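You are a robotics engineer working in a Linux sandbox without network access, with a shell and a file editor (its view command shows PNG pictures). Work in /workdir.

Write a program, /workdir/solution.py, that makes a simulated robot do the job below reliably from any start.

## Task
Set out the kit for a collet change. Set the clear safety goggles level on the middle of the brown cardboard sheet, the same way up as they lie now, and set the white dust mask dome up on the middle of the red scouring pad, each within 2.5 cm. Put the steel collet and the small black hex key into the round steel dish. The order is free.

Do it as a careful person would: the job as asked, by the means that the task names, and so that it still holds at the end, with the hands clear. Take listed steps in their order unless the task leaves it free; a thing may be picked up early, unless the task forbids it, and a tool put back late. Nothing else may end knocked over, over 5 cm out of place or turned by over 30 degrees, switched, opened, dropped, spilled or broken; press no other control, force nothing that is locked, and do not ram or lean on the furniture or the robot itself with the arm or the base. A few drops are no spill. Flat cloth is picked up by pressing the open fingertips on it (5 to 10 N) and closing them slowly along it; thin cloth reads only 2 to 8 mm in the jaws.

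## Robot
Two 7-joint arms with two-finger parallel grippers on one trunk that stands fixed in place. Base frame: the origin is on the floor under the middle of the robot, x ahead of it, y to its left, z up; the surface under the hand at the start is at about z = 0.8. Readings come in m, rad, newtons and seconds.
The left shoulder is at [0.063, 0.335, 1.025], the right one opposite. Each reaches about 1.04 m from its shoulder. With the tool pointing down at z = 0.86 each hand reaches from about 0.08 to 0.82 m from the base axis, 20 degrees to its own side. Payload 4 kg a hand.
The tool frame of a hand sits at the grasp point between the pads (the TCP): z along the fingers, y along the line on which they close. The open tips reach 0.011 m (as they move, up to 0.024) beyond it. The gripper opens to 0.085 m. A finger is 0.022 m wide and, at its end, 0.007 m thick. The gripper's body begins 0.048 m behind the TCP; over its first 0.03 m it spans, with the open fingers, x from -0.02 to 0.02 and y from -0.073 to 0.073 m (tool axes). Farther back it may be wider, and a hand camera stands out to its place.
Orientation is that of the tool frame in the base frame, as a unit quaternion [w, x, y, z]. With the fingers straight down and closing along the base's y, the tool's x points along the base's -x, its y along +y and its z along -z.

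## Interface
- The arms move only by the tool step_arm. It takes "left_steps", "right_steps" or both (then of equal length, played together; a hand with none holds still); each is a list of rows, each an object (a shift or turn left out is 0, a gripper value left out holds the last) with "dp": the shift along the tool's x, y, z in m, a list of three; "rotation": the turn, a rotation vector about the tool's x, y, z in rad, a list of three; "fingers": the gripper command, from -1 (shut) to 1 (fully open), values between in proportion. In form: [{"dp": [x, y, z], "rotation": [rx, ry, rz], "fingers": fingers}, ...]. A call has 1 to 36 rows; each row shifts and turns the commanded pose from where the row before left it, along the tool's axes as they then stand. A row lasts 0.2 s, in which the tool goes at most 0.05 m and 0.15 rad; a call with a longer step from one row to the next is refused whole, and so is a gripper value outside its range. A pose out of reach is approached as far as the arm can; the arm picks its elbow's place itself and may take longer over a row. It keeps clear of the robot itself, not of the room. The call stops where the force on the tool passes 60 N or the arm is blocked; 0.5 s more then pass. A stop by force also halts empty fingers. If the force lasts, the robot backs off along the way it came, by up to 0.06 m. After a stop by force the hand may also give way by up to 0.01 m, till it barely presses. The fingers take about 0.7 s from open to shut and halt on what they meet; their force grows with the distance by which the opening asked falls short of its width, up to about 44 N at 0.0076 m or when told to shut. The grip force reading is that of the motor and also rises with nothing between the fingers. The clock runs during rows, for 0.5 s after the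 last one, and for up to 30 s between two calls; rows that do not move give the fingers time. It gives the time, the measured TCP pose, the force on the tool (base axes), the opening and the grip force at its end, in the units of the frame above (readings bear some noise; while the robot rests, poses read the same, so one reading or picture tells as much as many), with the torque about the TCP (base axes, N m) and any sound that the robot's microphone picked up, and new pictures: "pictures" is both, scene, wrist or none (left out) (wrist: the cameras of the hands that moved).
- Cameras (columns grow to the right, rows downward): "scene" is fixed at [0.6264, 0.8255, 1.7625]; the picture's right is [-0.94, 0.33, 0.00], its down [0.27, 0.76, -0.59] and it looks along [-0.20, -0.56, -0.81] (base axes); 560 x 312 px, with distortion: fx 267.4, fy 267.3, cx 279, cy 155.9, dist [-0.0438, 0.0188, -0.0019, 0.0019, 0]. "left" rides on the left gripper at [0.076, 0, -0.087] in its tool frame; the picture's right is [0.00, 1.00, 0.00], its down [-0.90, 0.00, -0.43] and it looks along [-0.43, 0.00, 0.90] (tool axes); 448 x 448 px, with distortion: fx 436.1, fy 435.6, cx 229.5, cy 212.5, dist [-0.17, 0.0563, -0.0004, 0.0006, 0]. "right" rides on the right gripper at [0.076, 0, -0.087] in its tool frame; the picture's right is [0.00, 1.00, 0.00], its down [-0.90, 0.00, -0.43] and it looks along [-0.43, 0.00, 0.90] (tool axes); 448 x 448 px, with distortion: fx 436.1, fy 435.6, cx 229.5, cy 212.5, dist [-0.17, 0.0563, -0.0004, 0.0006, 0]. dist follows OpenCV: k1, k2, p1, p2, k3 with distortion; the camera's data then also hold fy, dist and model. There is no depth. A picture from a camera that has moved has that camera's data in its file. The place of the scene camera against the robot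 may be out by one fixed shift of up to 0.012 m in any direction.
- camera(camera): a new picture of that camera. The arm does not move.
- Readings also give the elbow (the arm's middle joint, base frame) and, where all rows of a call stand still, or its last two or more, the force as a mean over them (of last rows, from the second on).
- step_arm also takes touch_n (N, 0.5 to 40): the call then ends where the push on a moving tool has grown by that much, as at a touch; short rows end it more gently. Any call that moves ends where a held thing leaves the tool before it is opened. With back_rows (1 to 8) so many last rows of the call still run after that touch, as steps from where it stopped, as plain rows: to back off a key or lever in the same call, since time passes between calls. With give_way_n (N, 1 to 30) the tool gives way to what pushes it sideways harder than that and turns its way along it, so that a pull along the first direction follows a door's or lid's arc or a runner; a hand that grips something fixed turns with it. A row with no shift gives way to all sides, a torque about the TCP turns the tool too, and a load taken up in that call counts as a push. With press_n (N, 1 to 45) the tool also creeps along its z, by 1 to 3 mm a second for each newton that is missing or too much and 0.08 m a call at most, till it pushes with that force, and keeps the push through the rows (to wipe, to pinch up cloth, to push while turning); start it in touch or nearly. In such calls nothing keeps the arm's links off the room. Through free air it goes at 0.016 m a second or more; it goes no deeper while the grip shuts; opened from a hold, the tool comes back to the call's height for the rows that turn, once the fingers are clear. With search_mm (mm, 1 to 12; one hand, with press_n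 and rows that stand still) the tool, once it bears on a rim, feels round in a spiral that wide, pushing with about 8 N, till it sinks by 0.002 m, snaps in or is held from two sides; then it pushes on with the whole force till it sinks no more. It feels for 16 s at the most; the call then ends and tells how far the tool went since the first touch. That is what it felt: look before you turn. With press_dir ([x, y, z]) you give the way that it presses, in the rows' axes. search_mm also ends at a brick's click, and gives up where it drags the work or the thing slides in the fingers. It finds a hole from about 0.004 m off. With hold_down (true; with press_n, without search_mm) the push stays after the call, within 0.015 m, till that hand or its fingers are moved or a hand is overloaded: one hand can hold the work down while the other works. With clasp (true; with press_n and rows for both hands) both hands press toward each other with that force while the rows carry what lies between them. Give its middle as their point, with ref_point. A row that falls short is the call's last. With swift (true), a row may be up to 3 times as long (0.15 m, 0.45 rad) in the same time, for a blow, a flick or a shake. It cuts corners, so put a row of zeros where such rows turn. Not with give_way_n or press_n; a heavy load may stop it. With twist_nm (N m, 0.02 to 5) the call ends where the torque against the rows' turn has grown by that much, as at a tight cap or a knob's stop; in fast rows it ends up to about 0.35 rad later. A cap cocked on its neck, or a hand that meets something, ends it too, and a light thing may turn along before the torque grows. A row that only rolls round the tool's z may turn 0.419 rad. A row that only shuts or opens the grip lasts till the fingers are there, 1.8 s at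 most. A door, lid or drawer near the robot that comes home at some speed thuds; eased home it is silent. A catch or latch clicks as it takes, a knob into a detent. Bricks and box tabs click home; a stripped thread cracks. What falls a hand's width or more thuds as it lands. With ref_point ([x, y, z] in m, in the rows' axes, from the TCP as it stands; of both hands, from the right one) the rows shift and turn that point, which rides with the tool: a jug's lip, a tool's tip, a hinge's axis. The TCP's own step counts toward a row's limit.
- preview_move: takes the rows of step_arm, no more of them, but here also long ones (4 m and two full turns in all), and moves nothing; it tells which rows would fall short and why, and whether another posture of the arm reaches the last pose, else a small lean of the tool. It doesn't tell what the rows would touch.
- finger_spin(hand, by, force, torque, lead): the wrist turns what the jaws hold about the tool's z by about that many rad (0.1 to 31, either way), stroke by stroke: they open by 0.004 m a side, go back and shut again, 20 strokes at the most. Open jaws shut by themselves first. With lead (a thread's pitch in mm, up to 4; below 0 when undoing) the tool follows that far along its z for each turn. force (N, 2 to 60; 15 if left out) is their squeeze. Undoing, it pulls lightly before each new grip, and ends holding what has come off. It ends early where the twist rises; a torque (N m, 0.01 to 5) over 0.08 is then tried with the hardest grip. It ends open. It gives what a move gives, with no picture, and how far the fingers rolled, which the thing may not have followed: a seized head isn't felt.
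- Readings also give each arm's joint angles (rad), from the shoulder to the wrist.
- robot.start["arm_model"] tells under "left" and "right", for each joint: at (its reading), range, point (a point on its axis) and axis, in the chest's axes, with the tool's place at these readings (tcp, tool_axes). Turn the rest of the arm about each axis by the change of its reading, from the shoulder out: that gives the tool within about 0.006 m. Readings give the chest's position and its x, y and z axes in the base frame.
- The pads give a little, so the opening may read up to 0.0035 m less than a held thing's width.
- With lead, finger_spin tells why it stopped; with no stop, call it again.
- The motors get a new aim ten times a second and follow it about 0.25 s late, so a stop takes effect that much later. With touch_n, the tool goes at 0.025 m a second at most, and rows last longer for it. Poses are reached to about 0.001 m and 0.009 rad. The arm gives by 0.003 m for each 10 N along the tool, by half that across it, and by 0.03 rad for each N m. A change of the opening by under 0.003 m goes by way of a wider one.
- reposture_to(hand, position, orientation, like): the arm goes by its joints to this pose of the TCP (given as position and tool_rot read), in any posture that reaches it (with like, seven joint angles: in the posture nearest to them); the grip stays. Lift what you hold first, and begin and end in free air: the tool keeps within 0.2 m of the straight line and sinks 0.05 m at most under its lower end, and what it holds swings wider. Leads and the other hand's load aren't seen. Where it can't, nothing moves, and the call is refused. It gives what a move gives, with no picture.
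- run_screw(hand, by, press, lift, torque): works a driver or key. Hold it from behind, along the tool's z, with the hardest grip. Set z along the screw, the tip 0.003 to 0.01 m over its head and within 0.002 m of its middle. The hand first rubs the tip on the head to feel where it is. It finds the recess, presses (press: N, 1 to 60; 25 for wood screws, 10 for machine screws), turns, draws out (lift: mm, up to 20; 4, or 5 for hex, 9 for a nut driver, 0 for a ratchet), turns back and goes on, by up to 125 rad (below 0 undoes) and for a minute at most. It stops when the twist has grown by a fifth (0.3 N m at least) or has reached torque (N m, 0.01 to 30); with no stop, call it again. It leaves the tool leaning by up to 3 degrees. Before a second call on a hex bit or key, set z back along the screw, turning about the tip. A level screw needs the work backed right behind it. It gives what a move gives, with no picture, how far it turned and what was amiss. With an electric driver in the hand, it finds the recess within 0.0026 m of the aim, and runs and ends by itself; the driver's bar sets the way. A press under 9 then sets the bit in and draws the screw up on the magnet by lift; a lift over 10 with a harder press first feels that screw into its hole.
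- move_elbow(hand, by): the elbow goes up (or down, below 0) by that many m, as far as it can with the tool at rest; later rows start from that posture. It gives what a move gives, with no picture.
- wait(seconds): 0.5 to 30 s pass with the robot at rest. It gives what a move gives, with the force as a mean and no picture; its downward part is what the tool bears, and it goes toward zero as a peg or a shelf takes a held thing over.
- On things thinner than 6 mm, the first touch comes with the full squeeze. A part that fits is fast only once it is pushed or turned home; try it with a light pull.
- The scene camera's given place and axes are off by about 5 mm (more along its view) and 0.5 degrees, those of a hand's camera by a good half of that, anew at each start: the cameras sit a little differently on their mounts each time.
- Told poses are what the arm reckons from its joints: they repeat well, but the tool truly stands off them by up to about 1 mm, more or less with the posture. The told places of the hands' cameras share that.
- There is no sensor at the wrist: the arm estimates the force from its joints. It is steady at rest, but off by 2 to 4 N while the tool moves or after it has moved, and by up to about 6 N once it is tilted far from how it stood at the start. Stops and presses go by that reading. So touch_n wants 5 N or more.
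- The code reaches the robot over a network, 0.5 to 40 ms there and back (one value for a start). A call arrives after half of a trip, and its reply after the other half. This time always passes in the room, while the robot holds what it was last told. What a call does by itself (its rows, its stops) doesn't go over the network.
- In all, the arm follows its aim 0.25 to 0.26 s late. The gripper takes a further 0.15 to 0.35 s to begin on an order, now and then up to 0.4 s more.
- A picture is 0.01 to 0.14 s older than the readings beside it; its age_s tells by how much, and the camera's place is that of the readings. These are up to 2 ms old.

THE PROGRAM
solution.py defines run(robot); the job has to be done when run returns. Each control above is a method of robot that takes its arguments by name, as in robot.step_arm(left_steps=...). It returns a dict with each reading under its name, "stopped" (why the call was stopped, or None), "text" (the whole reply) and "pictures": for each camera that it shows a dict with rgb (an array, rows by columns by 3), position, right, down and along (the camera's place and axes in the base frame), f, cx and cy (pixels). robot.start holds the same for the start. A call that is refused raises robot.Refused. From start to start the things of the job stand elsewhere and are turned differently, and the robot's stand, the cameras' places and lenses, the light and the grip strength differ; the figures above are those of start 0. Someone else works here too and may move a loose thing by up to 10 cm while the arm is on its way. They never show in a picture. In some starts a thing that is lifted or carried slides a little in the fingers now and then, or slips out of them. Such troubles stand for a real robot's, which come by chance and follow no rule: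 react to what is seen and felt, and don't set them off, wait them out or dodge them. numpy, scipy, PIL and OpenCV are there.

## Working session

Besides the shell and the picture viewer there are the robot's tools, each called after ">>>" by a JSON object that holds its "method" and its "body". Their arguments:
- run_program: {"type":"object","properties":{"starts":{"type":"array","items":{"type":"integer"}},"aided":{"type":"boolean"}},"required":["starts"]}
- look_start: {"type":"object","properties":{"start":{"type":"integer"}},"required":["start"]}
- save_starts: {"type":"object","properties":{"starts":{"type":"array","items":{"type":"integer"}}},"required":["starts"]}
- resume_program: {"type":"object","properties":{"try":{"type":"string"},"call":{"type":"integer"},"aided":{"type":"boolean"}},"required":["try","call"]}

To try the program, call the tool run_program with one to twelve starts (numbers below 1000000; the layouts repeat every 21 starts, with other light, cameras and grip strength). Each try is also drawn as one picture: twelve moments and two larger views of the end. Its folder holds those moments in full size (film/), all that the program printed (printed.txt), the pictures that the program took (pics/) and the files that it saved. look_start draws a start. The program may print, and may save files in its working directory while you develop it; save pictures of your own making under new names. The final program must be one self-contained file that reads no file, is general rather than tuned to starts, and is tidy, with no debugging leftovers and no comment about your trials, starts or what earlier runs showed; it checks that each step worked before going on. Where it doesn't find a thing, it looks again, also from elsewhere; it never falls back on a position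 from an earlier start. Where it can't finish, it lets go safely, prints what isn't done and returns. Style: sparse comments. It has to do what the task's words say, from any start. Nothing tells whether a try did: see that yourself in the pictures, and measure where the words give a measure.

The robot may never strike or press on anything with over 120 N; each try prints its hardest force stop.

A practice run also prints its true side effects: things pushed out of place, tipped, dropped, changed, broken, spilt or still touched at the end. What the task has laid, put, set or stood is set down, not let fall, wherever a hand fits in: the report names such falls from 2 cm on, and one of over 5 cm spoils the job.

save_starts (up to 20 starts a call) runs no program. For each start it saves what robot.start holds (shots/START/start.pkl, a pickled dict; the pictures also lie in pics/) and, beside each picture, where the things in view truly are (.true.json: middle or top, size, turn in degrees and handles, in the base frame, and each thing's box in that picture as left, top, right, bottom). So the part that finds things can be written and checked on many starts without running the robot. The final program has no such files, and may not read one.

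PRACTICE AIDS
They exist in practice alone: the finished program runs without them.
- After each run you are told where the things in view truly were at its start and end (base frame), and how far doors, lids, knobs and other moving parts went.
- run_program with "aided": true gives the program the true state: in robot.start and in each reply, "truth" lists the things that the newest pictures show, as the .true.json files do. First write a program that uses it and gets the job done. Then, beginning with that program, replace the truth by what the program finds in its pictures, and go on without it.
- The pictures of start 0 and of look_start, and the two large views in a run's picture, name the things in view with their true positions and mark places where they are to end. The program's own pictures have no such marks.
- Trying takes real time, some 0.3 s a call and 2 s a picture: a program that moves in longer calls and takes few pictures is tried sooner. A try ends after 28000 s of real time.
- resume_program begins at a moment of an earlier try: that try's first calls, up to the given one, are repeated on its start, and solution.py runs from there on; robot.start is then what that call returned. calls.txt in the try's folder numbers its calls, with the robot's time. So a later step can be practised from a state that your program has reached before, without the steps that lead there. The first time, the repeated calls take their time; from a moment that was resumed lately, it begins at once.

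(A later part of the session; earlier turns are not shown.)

```bash
cd /workdir; mkdir -p dev view; cat > dev/list.py <<'E'
import json,pickle,sys,numpy as np
for s in range(0,23):
    d=pickle.load(open(f'shots/{s}/start.pkl','rb'))
    print('==',s,'L',d['left_position'],d['left_tool_rot'],'R',d['right_position'],'scene',d['pictures']['scene']['position'],d['pictures']['scene']['along'],d['pictures']['scene']['f'],d['pictures']['left']['f'], d['chest position'])
    T={}
    for c in('scene','left','right'):
        for t in json.load(open(f'shots/{s}/pics/000_{c}.true.json'))['things']: T[t['name']]=t
    for n,t in T.items():
        if 'size' in t: print('   %-26s'%n,t['centre'],t['size'],t['yaw'],t['tilt'],t['foot_top_z'])
        elif n in('green start button','console emergency stop'): print('   %-26s'%n,t['centre'],t['axis'])
E
python3 dev/list.py
```

```text
== 0 L [0.3664, 0.0851, 1.1529] [0.001, 0.001, 1.0, 0.0] R [0.4621, -0.2862, 1.0916] scene [0.6264 0.8255 1.7625] [-0.195  -0.5558 -0.8081] 267.4 436.1 [0.0001, -0.0001, 1.0248]
   safety goggles             [0.491, 0.182, 0.837] [0.164, 0.159, 0.076] -95.0 1 [0.799, 0.876]
   cardboard sheet            [0.516, 0.558, 0.802] [0.25, 0.23, 0.005] 169.0 0 [0.8, 0.805]
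   dust mask                  [0.447, -0.125, 0.832] [0.122, 0.116, 0.063] -88.0 0 [0.8, 0.863]
   scouring pad               [0.522, 0.013, 0.805] [0.15, 0.1, 0.009] -10.0 0 [0.8, 0.809]
   steel collet               [0.629, -0.112, 0.821] [0.033, 0.033, 0.042] 44.0 0 [0.8, 0.842]
   weighing dish              [0.613, -0.377, 0.82] [0.104, 0.101, 0.041] -150.0 0 [0.8, 0.841]
   four millimetre hex key    [0.475, -0.228, 0.802] [0.102, 0.028, 0.004] 3.0 0 [0.8, 0.804]
   nail brush                 [0.495, -0.444, 0.817] [0.095, 0.036, 0.034] -90.0 0 [0.8, 0.834]
   green start button         [0.686, -0.285, 0.85] [1.0, 0.0, 0.0]
   console emergency stop     [0.669, -0.5, 0.935] [1.0, 0.0, 0.0]
== 1 L [0.4556, 0.0641, 1.1155] [0.0, -0.002, 1.0, 0.001] R [0.4944, -0.3504, 1.0825] scene [ 0.8214 -0.6893  1.6205] [-0.3913  0.557  -0.7326] 296.1 436.1 [0.0, -0.0, 1.0247]
   safety goggles             [0.58, 0.14, 0.837] [0.164, 0.159, 0.076] -79.0 1 [0.799, 0.876]
   cardboard sheet            [0.52, 0.424, 0.802] [0.25, 0.23, 0.005] 82.0 0 [0.8, 0.805]
   dust mask                  [0.525, -0.226, 0.832] [0.122, 0.116, 0.063] -90.0 0 [0.8, 0.863]
   scouring pad               [0.574, -0.058, 0.805] [0.15, 0.1, 0.009] 156.0 0 [0.8, 0.809]
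   steel collet               [0.634, -0.308, 0.821] [0.033, 0.033, 0.042] 49.0 0 [0.8, 0.842]
   weighing dish              [0.628, -0.463, 0.82] [0.104, 0.101, 0.041] -171.0 0 [0.8, 0.841]
   four millimetre hex key    [0.418, -0.349, 0.802] [0.102, 0.028, 0.004] 77.0 0 [0.8, 0.804]
   console emergency stop     [0.669, -0.5, 0.935] [1.0, 0.0, 0.0]
   green start button         [0.686, -0.285, 0.85] [1.0, 0.0, 0.0]
   nail brush                 [0.495, -0.536, 0.817] [0.095, 0.036, 0.034] -90.0 0 [0.8, 0.834]
   eighty-hole perforated plate [0.824, 0.106, 0.876] [0.19, 0.15, 0.028] -89.0 0 [0.862, 0.89]
== 2 L [0.4224, 0.1821, 1.1337] [0.0, -0.001, 1.0, 0.0] R [0.3994, -0.2296, 1.1362] scene [ 0.7567 -0.422   1.8001] [-0.3555  0.3991 -0.8452] 288.2 436.1 [0.0001, -0.0002, 1.0249]
   safety goggles             [0.475, 0.294, 0.837] [0.164, 0.159, 0.076] -90.0 1 [0.799, 0.876]
   cardboard sheet            [0.453, 0.596, 0.802] [0.25, 0.23, 0.005] -96.0 0 [0.8, 0.805]
   dust mask                  [0.4, -0.13, 0.832] [0.122, 0.116, 0.063] -94.0 0 [0.8, 0.863]
   scouring pad               [0.418, 0.114, 0.805] [0.15, 0.1, 0.009] -24.0 0 [0.8, 0.809]
   steel collet               [0.577, -0.108, 0.821] [0.033, 0.033, 0.042] 162.0 0 [0.8, 0.842]
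   weighing dish              [0.565, -0.371, 0.82] [0.104, 0.101, 0.041] 99.0 0 [0.8, 0.841]
   four millimetre hex key    [0.393, -0.276, 0.802] [0.102, 0.028, 0.004] -87.0 0 [0.8, 0.804]
   nail brush                 [0.445, -0.356, 0.817] [0.095, 0.036, 0.034] -90.0 0 [0.8, 0.834]
   console emergency stop     [0.619, -0.45, 0.935] [1.0, 0.0, 0.0]
   green start button         [0.636, -0.235, 0.85] [1.0, 0.0, 0.0]
   eighty-hole perforated plate [0.774, 0.156, 0.876] [0.19, 0.15, 0.028] -89.0 0 [0.862, 0.89]
== 3 L [0.3667, 0.0801, 1.1547] [0.0, 0.001, 1.0, 0.0] R [0.3796, -0.2598, 1.1605] scene [0.6468 0.9224 1.5053] [-0.2443 -0.7249 -0.6441] 283.1 436.1 [-0.0001, -0.0001, 1.0248]
   safety goggles             [0.518, 0.145, 0.837] [0.164, 0.159, 0.076] 94.0 1 [0.799, 0.876]
   cardboard sheet            [0.547, 0.491, 0.802] [0.25, 0.23, 0.005] -90.0 0 [0.8, 0.805]
   dust mask                  [0.601, -0.175, 0.832] [0.122, 0.116, 0.063] 77.0 0 [0.8, 0.863]
   scouring pad               [0.516, -0.026, 0.805] [0.15, 0.1, 0.009] -12.0 0 [0.8, 0.809]
   steel collet               [0.593, -0.478, 0.821] [0.033, 0.033, 0.042] -171.0 0 [0.8, 0.842]
   weighing dish              [0.545, -0.393, 0.82] [0.104, 0.101, 0.041] -90.0 0 [0.8, 0.841]
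   four millimetre hex key    [0.438, -0.272, 0.79] [0.102, 0.028, 0.004] -8.0 90 [0.776, 0.804]
   nail brush                 [0.495, -0.483, 0.817] [0.095, 0.036, 0.034] -90.0 0 [0.8, 0.834]
   green start button         [0.686, -0.335, 0.85] [1.0, 0.0, 0.0]
== 4 L [0.4533, 0.0763, 1.061] [0.0, 0.001, 1.0, 0.0] R [0.422, -0.3433, 1.1341] scene [0.6254 0.7615 1.6575] [-0.2502 -0.6103 -0.7516] 277.3 436.1 [0.0001, -0.0, 1.025]
   safety goggles             [0.475, 0.168, 0.837] [0.164, 0.159, 0.076] -90.0 1 [0.799, 0.876]
   cardboard sheet            [0.49, 0.438, 0.802] [0.25, 0.23, 0.005] -90.0 0 [0.8, 0.805]
   dust mask                  [0.475, -0.172, 0.832] [0.122, 0.116, 0.063] -90.0 0 [0.8, 0.863]
   scouring pad               [0.532, -0.013, 0.805] [0.15, 0.1, 0.009] -104.0 0 [0.8, 0.809]
   steel collet               [0.525, -0.307, 0.821] [0.033, 0.033, 0.042] -3.0 0 [0.8, 0.842]
   weighing dish              [0.561, -0.46, 0.82] [0.104, 0.101, 0.041] 159.0 0 [0.8, 0.841]
   four millimetre hex key    [0.426, -0.28, 0.802] [0.102, 0.028, 0.004] -5.0 0 [0.8, 0.804]
   nail brush                 [0.445, -0.482, 0.817] [0.095, 0.036, 0.034] -90.0 0 [0.8, 0.834]
   console emergency stop     [0.619, -0.55, 0.935] [1.0, 0.0, 0.0]
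   green start button         [0.636, -0.335, 0.85] [1.0, 0.0, 0.0]
   eighty-hole perforated plate [0.774, 0.056, 0.876] [0.19, 0.15, 0.028] -89.0 0 [0.862, 0.89]
== 5 L [0.4454, 0.1154, 1.1045] [0.001, 0.0, 1.0, 0.0] R [0.4063, -0.2156, 1.111] scene [ 0.7198 -0.6223  1.7301] [-0.2696  0.5144 -0.8141] 232.9 436.1 [-0.0001, 0.0, 1.0247]
   safety goggles             [0.525, 0.236, 0.837] [0.164, 0.159, 0.076] -90.0 1 [0.799, 0.876]
   cardboard sheet            [0.529, 0.621, 0.802] [0.25, 0.23, 0.005] -4.0 0 [0.8, 0.805]
   dust mask                  [0.444, -0.15, 0.832] [0.122, 0.116, 0.063] -88.0 0 [0.8, 0.863]
   scouring pad               [0.525, 0.056, 0.805] [0.15, 0.1, 0.009] -90.0 0 [0.8, 0.809]
   steel collet               [0.658, -0.107, 0.821] [0.033, 0.033, 0.042] 109.0 0 [0.8, 0.842]
   weighing dish              [0.608, -0.446, 0.82] [0.104, 0.101, 0.041] 83.0 0 [0.8, 0.841]
   four millimetre hex key    [0.429, -0.284, 0.802] [0.102, 0.028, 0.004] -123.0 0 [0.8, 0.804]
   nail brush                 [0.495, -0.414, 0.817] [0.095, 0.036, 0.034] -90.0 0 [0.8, 0.834]
   green start button         [0.686, -0.285, 0.85] [1.0, 0.0, 0.0]
   console emergency stop     [0.669, -0.5, 0.935] [1.0, 0.0, 0.0]
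   eighty-hole perforated plate [0.824, 0.106, 0.876] [0.19, 0.15, 0.028] -89.0 0 [0.862, 0.89]
== 6 L [0.4375, 0.1422, 1.0649] [0.001, 0.0, 1.0, 0.0] R [0.3973, -0.2325, 1.1283] scene [1.0179 0.4611 1.6594] [-0.599  -0.3459 -0.7222] 392.0 436.1 [0.0001, -0.0, 1.0246]
   safety goggles             [0.419, 0.245, 0.837] [0.164, 0.159, 0.076] 20.0 1 [0.799, 0.876]
   cardboard sheet            [0.439, 0.494, 0.802] [0.25, 0.23, 0.005] -2.0 0 [0.8, 0.805]
   dust mask                  [0.538, -0.177, 0.832] [0.122, 0.116, 0.063] 107.0 0 [0.8, 0.863]
   scouring pad               [0.462, 0.029, 0.805] [0.15, 0.1, 0.009] 77.0 0 [0.8, 0.809]
   steel collet               [0.592, -0.056, 0.821] [0.033, 0.033, 0.042] 64.0 0 [0.8, 0.842]
   weighing dish              [0.574, -0.331, 0.82] [0.104, 0.101, 0.041] 0.0 0 [0.8, 0.841]
   four millimetre hex key    [0.401, -0.194, 0.802] [0.102, 0.028, 0.004] 28.0 0 [0.8, 0.804]
   nail brush                 [0.445, -0.429, 0.817] [0.095, 0.036, 0.034] -90.0 0 [0.8, 0.834]
   green start button         [0.636, -0.285, 0.85] [1.0, 0.0, 0.0]
   eighty-hole perforated plate [0.774, 0.106, 0.876] [0.19, 0.15, 0.028] -89.0 0 [0.862, 0.89]
   console emergency stop     [0.619, -0.5, 0.935] [1.0, 0.0, 0.0]
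== 7 L [0.54, 0.0574, 1.0615] [0.0, 0.001, 1.0, 0.0] R [0.3887, -0.4251, 1.0538] scene [ 0.567  -0.9681  1.964 ] [-0.1525  0.599  -0.7861] 322.9 436.1 [0.0001, -0.0001, 1.0248]
   safety goggles             [0.424, 0.132, 0.837] [0.164, 0.159, 0.076] -153.0 1 [0.799, 0.876]
   cardboard sheet            [0.49, 0.382, 0.802] [0.25, 0.23, 0.005] -90.0 0 [0.8, 0.805]
   dust mask                  [0.475, -0.228, 0.832] [0.122, 0.116, 0.063] -90.0 0 [0.8, 0.863]
   scouring pad               [0.475, -0.068, 0.805] [0.15, 0.1, 0.009] -90.0 0 [0.8, 0.809]
   steel collet               [0.574, -0.37, 0.821] [0.033, 0.033, 0.042] -64.0 0 [0.8, 0.842]
   weighing dish              [0.558, -0.505, 0.82] [0.104, 0.101, 0.041] -58.0 0 [0.8, 0.841]
   four millimetre hex key    [0.379, -0.417, 0.802] [0.102, 0.028, 0.004] -141.0 0 [0.8, 0.804]
   nail brush                 [0.445, -0.538, 0.817] [0.095, 0.036, 0.034] -90.0 0 [0.8, 0.834]
   console emergency stop     [0.619, -0.5, 0.935] [1.0, 0.0, 0.0]
   eighty-hole perforated plate [0.774, 0.106, 0.876] [0.19, 0.15, 0.028] -89.0 0 [0.862, 0.89]
   green start button         [0.636, -0.285, 0.85] [1.0, 0.0, 0.0]
   thin carbide rod           [0.936, 0.041, 0.907] [0.011, 0.011, 0.085] -154.0 0 [0.865, 0.95]
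== 8 L [0.363, 0.0985, 1.1476] [0.0, 0.001, 1.0, -0.001] R [0.3818, -0.2572, 1.1617] scene [-0.0915  1.6173  1.8807] [ 0.2523 -0.7974 -0.5482] 402.2 436.1 [-0.0, -0.0001, 1.0246]
   safety goggles             [0.409, 0.206, 0.837] [0.164, 0.159, 0.076] 95.0 0 [0.799, 0.875]
   cardboard sheet            [0.484, 0.547, 0.802] [0.25, 0.23, 0.005] 86.0 0 [0.8, 0.805]
   dust mask                  [0.475, -0.152, 0.832] [0.122, 0.116, 0.063] -90.0 0 [0.8, 0.863]
   scouring pad               [0.475, 0.008, 0.805] [0.15, 0.1, 0.009] -90.0 0 [0.8, 0.809]
   steel collet               [0.582, -0.079, 0.821] [0.033, 0.033, 0.042] 160.0 0 [0.8, 0.842]
   weighing dish              [0.564, -0.376, 0.82] [0.104, 0.101, 0.041] 76.0 0 [0.8, 0.841]
   four millimetre hex key    [0.382, -0.347, 0.802] [0.102, 0.028, 0.004] -178.0 0 [0.8, 0.804]
   nail brush                 [0.445, -0.462, 0.817] [0.095, 0.036, 0.034] -90.0 0 [0.8, 0.834]
   green start button         [0.636, -0.285, 0.85] [1.0, 0.0, 0.0]
   console emergency stop     [0.619, -0.5, 0.935] [1.0, 0.0, 0.0]
== 9 L [0.4776, 0.5568, 1.0531] [0.0, 0.0, 1.0, 0.0] R [0.3853, -0.2504, 1.1415] scene [ 0.8584 -0.6001  1.7157] [-0.3881  0.4832 -0.7848] 287.8 436.1 [-0.0001, -0.0, 1.0248]
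   safety goggles             [0.6, 0.114, 0.838] [0.164, 0.159, 0.076] -5.0 1 [0.798, 0.878]
   cardboard sheet            [0.54, 0.399, 0.802] [0.25, 0.23, 0.005] -90.0 0 [0.8, 0.805]
   dust mask                  [0.618, -0.264, 0.832] [0.122, 0.116, 0.063] 71.0 0 [0.8, 0.863]
   scouring pad               [0.464, -0.081, 0.804] [0.15, 0.1, 0.009] 123.0 0 [0.8, 0.809]
   steel collet               [0.636, -0.094, 0.821] [0.033, 0.033, 0.042] -74.0 0 [0.8, 0.842]
   weighing dish              [0.613, -0.479, 0.82] [0.104, 0.101, 0.041] -163.0 0 [0.8, 0.841]
   four millimetre hex key    [0.458, -0.281, 0.802] [0.102, 0.028, 0.004] 22.0 0 [0.8, 0.804]
   green start button         [0.686, -0.335, 0.85] [1.0, 0.0, 0.0]
   nail brush                 [0.495, -0.521, 0.817] [0.095, 0.036, 0.034] -90.0 0 [0.8, 0.834]
== 10 L [0.4072, 0.2142, 1.0902] [0.0, 0.0, 1.0, 0.0] R [0.4394, -0.1327, 1.1099] scene [ 0.9428 -0.0796  1.8106] [-0.5007  0.1929 -0.8439] 367.5 436.1 [0.0001, -0.0001, 1.0249]
   safety goggles             [0.475, 0.282, 0.837] [0.164, 0.159, 0.076] -90.0 1 [0.799, 0.876]
   cardboard sheet            [0.503, 0.689, 0.802] [0.25, 0.23, 0.005] -92.0 0 [0.8, 0.805]
   dust mask                  [0.559, -0.099, 0.832] [0.122, 0.116, 0.063] 33.0 0 [0.8, 0.863]
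   scouring pad               [0.475, 0.102, 0.805] [0.15, 0.1, 0.009] -90.0 0 [0.8, 0.809]
   steel collet               [0.6, 0.022, 0.821] [0.033, 0.033, 0.042] 138.0 0 [0.8, 0.842]
   weighing dish              [0.39, -0.125, 0.82] [0.104, 0.101, 0.041] -167.0 0 [0.8, 0.841]
   four millimetre hex key    [0.367, -0.322, 0.802] [0.102, 0.028, 0.004] -82.0 0 [0.8, 0.804]
   green start button         [0.636, -0.235, 0.85] [1.0, 0.0, 0.0]
   nail brush                 [0.445, -0.368, 0.817] [0.095, 0.036, 0.034] -90.0 0 [0.8, 0.834]
   console emergency stop     [0.619, -0.45, 0.935] [1.0, 0.0, 0.0]
   eighty-hole perforated plate [0.774, 0.156, 0.876] [0.19, 0.15, 0.028] -89.0 0 [0.862, 0.89]
== 11 L [0.4492, 0.0973, 1.1189] [0.0, 0.0, 1.0, 0.0] R [0.468, -0.3801, 1.0943] scene [1.075  0.1509 1.7075] [-0.6634 -0.1101 -0.7401] 396.8 436.1 [0.0, 0.0001, 1.0246]
   safety goggles             [0.367, 0.16, 0.837] [0.164, 0.159, 0.076] -82.0 1 [0.799, 0.876]
   cardboard sheet            [0.431, 0.5, 0.802] [0.25, 0.23, 0.005] 173.0 0 [0.8, 0.805]
   dust mask                  [0.495, -0.196, 0.832] [0.122, 0.116, 0.063] 98.0 0 [0.8, 0.863]
   scouring pad               [0.4, -0.03, 0.805] [0.15, 0.1, 0.009] -90.0 0 [0.8, 0.809]
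   steel collet               [0.349, -0.204, 0.821] [0.033, 0.033, 0.042] 124.0 0 [0.8, 0.842]
   weighing dish              [0.494, -0.432, 0.82] [0.104, 0.101, 0.041] -32.0 0 [0.8, 0.841]
   four millimetre hex key    [0.334, -0.253, 0.802] [0.102, 0.028, 0.004] -176.0 0 [0.8, 0.804]
   console emergency stop     [0.569, -0.5, 0.935] [1.0, 0.0, 0.0]
   green start button         [0.586, -0.285, 0.85] [1.0, 0.0, 0.0]
   nail brush                 [0.37, -0.5, 0.817] [0.095, 0.036, 0.034] -90.0 0 [0.8, 0.834]
   eighty-hole perforated plate [0.724, 0.106, 0.876] [0.19, 0.15, 0.028] -89.0 0 [0.862, 0.89]
== 12 L [0.5432, 0.0099, 1.0878] [0.0, 0.0, 1.0, 0.0] R [0.455, -0.4321, 1.1096] scene [0.6657 0.7589 1.5802] [-0.3363 -0.639  -0.6918] 284.1 436.1 [-0.0, -0.0001, 1.0248]
   safety goggles             [0.475, 0.182, 0.837] [0.164, 0.159, 0.076] -90.0 1 [0.799, 0.876]
   cardboard sheet            [0.451, 0.43, 0.802] [0.25, 0.23, 0.005] -172.0 0 [0.8, 0.805]
   dust mask                  [0.43, -0.2, 0.832] [0.122, 0.116, 0.063] -165.0 0 [0.8, 0.863]
   scouring pad               [0.465, -0.004, 0.805] [0.15, 0.1, 0.009] 56.0 0 [0.8, 0.809]
   steel collet               [0.401, -0.382, 0.821] [0.033, 0.033, 0.042] 149.0 0 [0.8, 0.842]
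   weighing dish              [0.561, -0.417, 0.82] [0.104, 0.101, 0.041] 146.0 0 [0.8, 0.841]
   four millimetre hex key    [0.37, -0.476, 0.802] [0.102, 0.028, 0.004] 102.0 0 [0.8, 0.804]
   console emergency stop     [0.619, -0.55, 0.935] [1.0, 0.0, 0.0]
   nail brush                 [0.445, -0.468, 0.817] [0.095, 0.036, 0.034] -90.0 0 [0.8, 0.834]
   eighty-hole perforated plate [0.774, 0.056, 0.876] [0.19, 0.15, 0.028] -89.0 0 [0.862, 0.89]
   green start button         [0.636, -0.335, 0.85] [1.0, 0.0, 0.0]
   thin carbide rod           [0.936, 0.008, 0.907] [0.011, 0.011, 0.085] 169.0 0 [0.865, 0.95]
== 13 L [0.5385, 0.0702, 1.1025] [0.0, 0.001, 1.0, 0.0] R [0.4327, -0.329, 1.0657] scene [0.5211 0.8588 1.578 ] [-0.2656 -0.6526 -0.7096] 293.4 436.1 [0.0001, 0.0001, 1.0248]
   safety goggles             [0.428, 0.206, 0.837] [0.164, 0.159, 0.076] -96.0 1 [0.799, 0.876]
   cardboard sheet            [0.385, 0.497, 0.802] [0.25, 0.23, 0.005] -1.0 0 [0.8, 0.805]
   dust mask                  [0.475, -0.182, 0.832] [0.122, 0.116, 0.063] 12.0 0 [0.8, 0.863]
   scouring pad               [0.503, -0.009, 0.805] [0.15, 0.1, 0.009] -92.0 0 [0.8, 0.809]
   steel collet               [0.498, -0.469, 0.821] [0.033, 0.033, 0.042] -163.0 0 [0.8, 0.842]
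   weighing dish              [0.504, -0.38, 0.82] [0.104, 0.101, 0.041] 177.0 0 [0.8, 0.841]
   four millimetre hex key    [0.335, -0.261, 0.802] [0.102, 0.028, 0.004] 158.0 0 [0.8, 0.804]
   console emergency stop     [0.569, -0.45, 0.935] [1.0, 0.0, 0.0]
   nail brush                 [0.369, -0.45, 0.817] [0.095, 0.036, 0.034] -90.0 0 [0.8, 0.834]
   green start button         [0.586, -0.235, 0.85] [1.0, 0.0, 0.0]
   eighty-hole perforated plate [0.724, 0.156, 0.876] [0.19, 0.15, 0.028] -89.0 0 [0.862, 0.89]
   thin carbide rod           [0.886, 0.073, 0.907] [0.011, 0.011, 0.085] -117.0 0 [0.865, 0.95]
== 14 L [0.3555, 0.1224, 1.1486] [0.0, -0.002, 1.0, 0.0] R [0.4069, -0.2147, 1.144] scene [0.1826 0.8962 1.5044] [ 0.2357 -0.7294 -0.6422] 277.0 436.1 [-0.0002, 0.0, 1.0248]
   safety goggles             [0.524, 0.224, 0.837] [0.164, 0.159, 0.076] -23.0 1 [0.799, 0.876]
   cardboard sheet            [0.515, 0.47, 0.802] [0.25, 0.23, 0.005] -90.0 0 [0.8, 0.805]
   dust mask                  [0.451, -0.133, 0.832] [0.122, 0.116, 0.063] -179.0 0 [0.8, 0.863]
   scouring pad               [0.5, 0.02, 0.805] [0.15, 0.1, 0.009] -90.0 0 [0.8, 0.809]
   steel collet               [0.66, -0.121, 0.821] [0.033, 0.033, 0.042] 11.0 0 [0.8, 0.842]
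   weighing dish              [0.586, -0.365, 0.82] [0.104, 0.101, 0.041] -130.0 0 [0.8, 0.841]
   four millimetre hex key    [0.471, -0.274, 0.802] [0.102, 0.028, 0.004] 88.0 0 [0.8, 0.804]
   nail brush                 [0.47, -0.45, 0.817] [0.095, 0.036, 0.034] -90.0 0 [0.8, 0.834]
   green start button         [0.686, -0.235, 0.85] [1.0, 0.0, 0.0]
   console emergency stop     [0.669, -0.45, 0.935] [1.0, 0.0, 0.0]
== 15 L [0.5382, 0.0713, 1.0955] [0.0, 0.0, 1.0, 0.0] R [0.4038, -0.3644, 1.1196] scene [1.0513 0.4325 1.7224] [-0.5703 -0.345  -0.7455] 358.9 436.1 [-0.0, -0.0, 1.0247]
   safety goggles             [0.586, 0.187, 0.837] [0.164, 0.159, 0.076] 95.0 1 [0.799, 0.876]
   cardboard sheet            [0.513, 0.456, 0.802] [0.25, 0.23, 0.005] -4.0 0 [0.8, 0.805]
   dust mask                  [0.606, -0.293, 0.832] [0.122, 0.116, 0.063] 20.0 0 [0.8, 0.863]
   scouring pad               [0.608, -0.048, 0.805] [0.15, 0.1, 0.009] 21.0 0 [0.8, 0.809]
   steel collet               [0.483, -0.352, 0.821] [0.033, 0.033, 0.042] 73.0 0 [0.8, 0.842]
   weighing dish              [0.602, -0.498, 0.82] [0.104, 0.101, 0.041] 126.0 0 [0.8, 0.841]
   four millimetre hex key    [0.428, -0.447, 0.802] [0.102, 0.028, 0.004] 99.0 0 [0.8, 0.804]
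   console emergency stop     [0.669, -0.5, 0.935] [1.0, 0.0, 0.0]
   nail brush                 [0.495, -0.527, 0.817] [0.095, 0.036, 0.034] -90.0 0 [0.8, 0.834]
   eighty-hole perforated plate [0.824, 0.106, 0.876] [0.19, 0.15, 0.028] -89.0 0 [0.862, 0.89]
   green start button         [0.686, -0.285, 0.85] [1.0, 0.0, 0.0]
== 16 L [0.4481, 0.1013, 1.0931] [0.0, 0.0, 1.0, 0.002] R [0.4628, -0.3504, 1.1267] scene [0.7019 0.7172 1.6496] [-0.2849 -0.5841 -0.76  ] 290.7 436.1 [0.0002, 0.0001, 1.0248]
   safety goggles             [0.525, 0.146, 0.837] [0.164, 0.159, 0.076] -90.0 1 [0.799, 0.876]
   cardboard sheet            [0.54, 0.416, 0.802] [0.25, 0.23, 0.005] -90.0 0 [0.8, 0.805]
   dust mask                  [0.563, -0.196, 0.832] [0.122, 0.116, 0.063] -7.0 0 [0.8, 0.863]
   scouring pad               [0.525, -0.034, 0.805] [0.15, 0.1, 0.009] -90.0 0 [0.8, 0.809]
   steel collet               [0.637, -0.44, 0.821] [0.033, 0.033, 0.042] -161.0 0 [0.8, 0.842]
   weighing dish              [0.515, -0.368, 0.82] [0.104, 0.101, 0.041] 129.0 0 [0.8, 0.841]
   four millimetre hex key    [0.417, -0.288, 0.802] [0.102, 0.028, 0.004] 83.0 0 [0.8, 0.804]
   nail brush                 [0.495, -0.504, 0.817] [0.095, 0.036, 0.034] -90.0 0 [0.8, 0.834]
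   console emergency stop     [0.669, -0.55, 0.935] [1.0, 0.0, 0.0]
   green start button         [0.686, -0.335, 0.85] [1.0, 0.0, 0.0]
   eighty-hole perforated plate [0.824, 0.056, 0.876] [0.19, 0.15, 0.028] -89.0 0 [0.862, 0.89]
== 17 L [0.5423, 0.0274, 1.0737] [-0.001, 0.0, 1.0, 0.0] R [0.4383, -0.4484, 1.0814] scene [ 0.2244 -0.8328  1.649 ] [ 0.175   0.6113 -0.7718] 329.9 436.1 [0.0001, -0.0001, 1.025]
   safety goggles             [0.425, 0.145, 0.837] [0.164, 0.159, 0.076] -90.0 1 [0.799, 0.876]
   cardboard sheet            [0.44, 0.415, 0.802] [0.25, 0.23, 0.005] -90.0 0 [0.8, 0.805]
   dust mask                  [0.385, -0.193, 0.832] [0.122, 0.116, 0.063] -85.0 0 [0.8, 0.863]
   scouring pad               [0.425, -0.035, 0.805] [0.15, 0.1, 0.009] -90.0 0 [0.8, 0.809]
   steel collet               [0.434, -0.378, 0.821] [0.033, 0.033, 0.042] 6.0 0 [0.8, 0.842]
   weighing dish              [0.5, -0.569, 0.82] [0.104, 0.101, 0.041] -85.0 0 [0.8, 0.841]
   four millimetre hex key    [0.44, -0.302, 0.802] [0.102, 0.028, 0.004] -160.0 0 [0.8, 0.804]
   console emergency stop     [0.569, -0.55, 0.935] [1.0, 0.0, 0.0]
   nail brush                 [0.395, -0.505, 0.817] [0.095, 0.036, 0.034] -90.0 0 [0.8, 0.834]
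   eighty-hole perforated plate [0.724, 0.056, 0.876] [0.19, 0.15, 0.028] -89.0 0 [0.862, 0.89]
   green start button         [0.586, -0.335, 0.85] [1.0, 0.0, 0.0]
   thin carbide rod           [0.887, 0.025, 0.907] [0.011, 0.011, 0.085] 132.0 0 [0.865, 0.95]
== 18 L [0.4426, 0.1252, 1.0861] [0.0, 0.0, 1.0, 0.0] R [0.4612, -0.2876, 1.0917] scene [ 0.947  -0.4044  1.7574] [-0.4817  0.371  -0.7939] 298.2 436.1 [0.0, -0.0001, 1.0249]
   safety goggles             [0.525, 0.233, 0.837] [0.164, 0.159, 0.076] -90.0 1 [0.799, 0.876]
   cardboard sheet            [0.497, 0.593, 0.802] [0.25, 0.23, 0.005] -92.0 0 [0.8, 0.805]
   dust mask                  [0.439, -0.107, 0.832] [0.122, 0.116, 0.063] -90.0 0 [0.8, 0.863]
   scouring pad               [0.485, 0.052, 0.805] [0.15, 0.1, 0.009] -96.0 0 [0.8, 0.809]
   steel collet               [0.586, -0.056, 0.821] [0.033, 0.033, 0.042] -141.0 0 [0.8, 0.842]
   weighing dish              [0.626, -0.395, 0.82] [0.104, 0.101, 0.041] -117.0 0 [0.8, 0.841]
   four millimetre hex key    [0.412, -0.337, 0.802] [0.102, 0.028, 0.004] 78.0 0 [0.8, 0.804]
   nail brush                 [0.495, -0.417, 0.817] [0.095, 0.036, 0.034] -90.0 0 [0.8, 0.834]
   green start button         [0.686, -0.285, 0.85] [1.0, 0.0, 0.0]
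   console emergency stop     [0.669, -0.5, 0.935] [1.0, 0.0, 0.0]
   eighty-hole perforated plate [0.824, 0.106, 0.876] [0.19, 0.15, 0.028] -89.0 0 [0.862, 0.89]
== 19 L [0.4018, 0.2225, 1.0941] [0.0, 0.001, 1.0, 0.0] R [0.4245, -0.1768, 1.0636] scene [ 0.6613 -0.5625  1.5813] [-0.328   0.5741 -0.7502] 260.1 436.1 [-0.0002, -0.0001, 1.0249]
   safety goggles             [0.475, 0.29, 0.837] [0.164, 0.159, 0.076] -90.0 1 [0.799, 0.876]
   cardboard sheet            [0.455, 0.533, 0.802] [0.25, 0.23, 0.005] -17.0 0 [0.8, 0.805]
   dust mask                  [0.475, -0.05, 0.832] [0.122, 0.116, 0.063] -90.0 0 [0.8, 0.863]
   scouring pad               [0.475, 0.11, 0.805] [0.15, 0.1, 0.009] -90.0 0 [0.8, 0.809]
   steel collet               [0.6, -0.085, 0.821] [0.033, 0.033, 0.042] -97.0 0 [0.8, 0.842]
   weighing dish              [0.542, -0.285, 0.82] [0.104, 0.101, 0.041] 83.0 0 [0.8, 0.841]
   four millimetre hex key    [0.381, -0.18, 0.802] [0.102, 0.028, 0.004] 104.0 0 [0.8, 0.804]
   nail brush                 [0.445, -0.36, 0.817] [0.095, 0.036, 0.034] -90.0 0 [0.8, 0.834]
   green start button         [0.636, -0.235, 0.85] [1.0, 0.0, 0.0]
   console emergency stop     [0.619, -0.45, 0.935] [1.0, 0.0, 0.0]
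   eighty-hole perforated plate [0.774, 0.156, 0.876] [0.19, 0.15, 0.028] -89.0 0 [0.862, 0.89]
== 20 L [0.4551, 0.065, 1.1077] [0.0, 0.0, 1.0, 0.0] R [0.3771, -0.263, 1.1392] scene [ 0.8213 -0.7058  1.5015] [-0.3904  0.6371 -0.6646] 286.6 436.1 [0.0002, -0.0, 1.025]
   safety goggles             [0.546, 0.202, 0.837] [0.164, 0.159, 0.076] 2.0 1 [0.799, 0.876]
   cardboard sheet            [0.527, 0.447, 0.802] [0.25, 0.23, 0.005] 99.0 0 [0.8, 0.805]
   dust mask                  [0.566, -0.154, 0.832] [0.122, 0.116, 0.063] -146.0 0 [0.8, 0.863]
   scouring pad               [0.525, 0.032, 0.805] [0.15, 0.1, 0.009] -90.0 0 [0.8, 0.809]
   steel collet               [0.569, -0.459, 0.821] [0.033, 0.033, 0.042] -94.0 0 [0.8, 0.842]
   weighing dish              [0.623, -0.339, 0.82] [0.104, 0.101, 0.041] -99.0 0 [0.8, 0.841]
   four millimetre hex key    [0.47, -0.291, 0.802] [0.102, 0.028, 0.004] 147.0 0 [0.8, 0.804]
   nail brush                 [0.495, -0.438, 0.817] [0.095, 0.036, 0.034] -90.0 0 [0.8, 0.834]
   green start button         [0.686, -0.285, 0.85] [1.0, 0.0, 0.0]
   console emergency stop     [0.669, -0.5, 0.935] [1.0, 0.0, 0.0]
   eighty-hole perforated plate [0.824, 0.106, 0.876] [0.19, 0.15, 0.028] -89.0 0 [0.862, 0.89]
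== 21 L [0.358, 0.1152, 1.1464] [0.0, 0.0, 1.0, 0.0] R [0.459, -0.2924, 1.0806] scene [ 0.7397 -0.4612  1.8169] [-0.2646  0.4102 -0.8728] 234.9 436.1 [0.0, -0.0001, 1.0248]
   safety goggles             [0.491, 0.182, 0.837] [0.164, 0.159, 0.076] -95.0 1 [0.799, 0.876]
   cardboard sheet            [0.516, 0.558, 0.802] [0.25, 0.23, 0.005] 169.0 0 [0.8, 0.805]
   dust mask                  [0.447, -0.125, 0.832] [0.122, 0.116, 0.063] -88.0 0 [0.8, 0.863]
   scouring pad               [0.522, 0.013, 0.805] [0.15, 0.1, 0.009] -10.0 0 [0.8, 0.809]
   steel collet               [0.629, -0.112, 0.821] [0.033, 0.033, 0.042] 44.0 0 [0.8, 0.842]
   weighing dish              [0.613, -0.377, 0.82] [0.104, 0.101, 0.041] -150.0 0 [0.8, 0.841]
   four millimetre hex key    [0.475, -0.228, 0.802] [0.102, 0.028, 0.004] 3.0 0 [0.8, 0.804]
   nail brush                 [0.495, -0.444, 0.817] [0.095, 0.036, 0.034] -90.0 0 [0.8, 0.834]
   green start button         [0.686, -0.285, 0.85] [1.0, 0.0, 0.0]
   console emergency stop     [0.669, -0.5, 0.935] [1.0, 0.0, 0.0]
== 22 L [0.3692, 0.0738, 1.1348] [0.001, 0.001, 1.0, 0.0] R [0.4251, -0.3387, 1.0796] scene [0.3419 1.2107 1.7017] [ 0.0609 -0.799  -0.5983] 379.3 436.1 [-0.0001, -0.0, 1.0248]
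   safety goggles             [0.58, 0.14, 0.837] [0.164, 0.159, 0.076] -79.0 1 [0.799, 0.876]
   cardboard sheet            [0.52, 0.424, 0.802] [0.25, 0.23, 0.005] 82.0 0 [0.8, 0.805]
   dust mask                  [0.525, -0.226, 0.832] [0.122, 0.116, 0.063] -90.0 0 [0.8, 0.863]
   scouring pad               [0.574, -0.058, 0.805] [0.15, 0.1, 0.009] 156.0 0 [0.8, 0.809]
   steel collet               [0.634, -0.308, 0.821] [0.033, 0.033, 0.042] 49.0 0 [0.8, 0.842]
   weighing dish              [0.628, -0.463, 0.82] [0.104, 0.101, 0.041] -171.0 0 [0.8, 0.841]
   four millimetre hex key    [0.418, -0.349, 0.802] [0.102, 0.028, 0.004] 77.0 0 [0.8, 0.804]
   console emergency stop     [0.669, -0.5, 0.935] [1.0, 0.0, 0.0]
   nail brush                 [0.495, -0.536, 0.817] [0.095, 0.036, 0.034] -90.0 0 [0.8, 0.834]
   green start button         [0.686, -0.285, 0.85] [1.0, 0.0, 0.0]
```

```bash
cd /workdir; cat > dev/mont.py <<'E'
import pickle,sys,cv2,numpy as np
def load(s): return pickle.load(open(f'/workdir/shots/{s}/start.pkl','rb'))
def mont(ims,n,labels=None):
    ims=[i.copy() for i in ims]
    if labels:
        for i,l in zip(ims,labels): cv2.putText(i,str(l),(5,20),0,0.7,(255,255,0),2)
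    h=max(i.shape[0] for i in ims); w=max(i.shape[1] for i in ims)
    ims=[np.pad(i,((0,h-i.shape[0]),(0,w-i.shape[1]),(0,0))) for i in ims]
    while len(ims)%n: ims.append(np.zeros_like(ims[0]))
    return np.vstack([np.hstack(ims[i:i+n]) for i in range(0,len(ims),n)])
def save(p,im): cv2.imwrite(p,im[...,::-1])
if __name__=='__main__':
    for c,n in(('scene',3),('left',4),('right',4)):
        for k in(0,12):
            save(f'view/{c}_{k}.png',mont([load(s)['pictures'][c]['rgb'] for s in range(k,k+12)],n,list(range(k,k+12))))
E
python3 dev/mont.py
```

```text
(no output)
```

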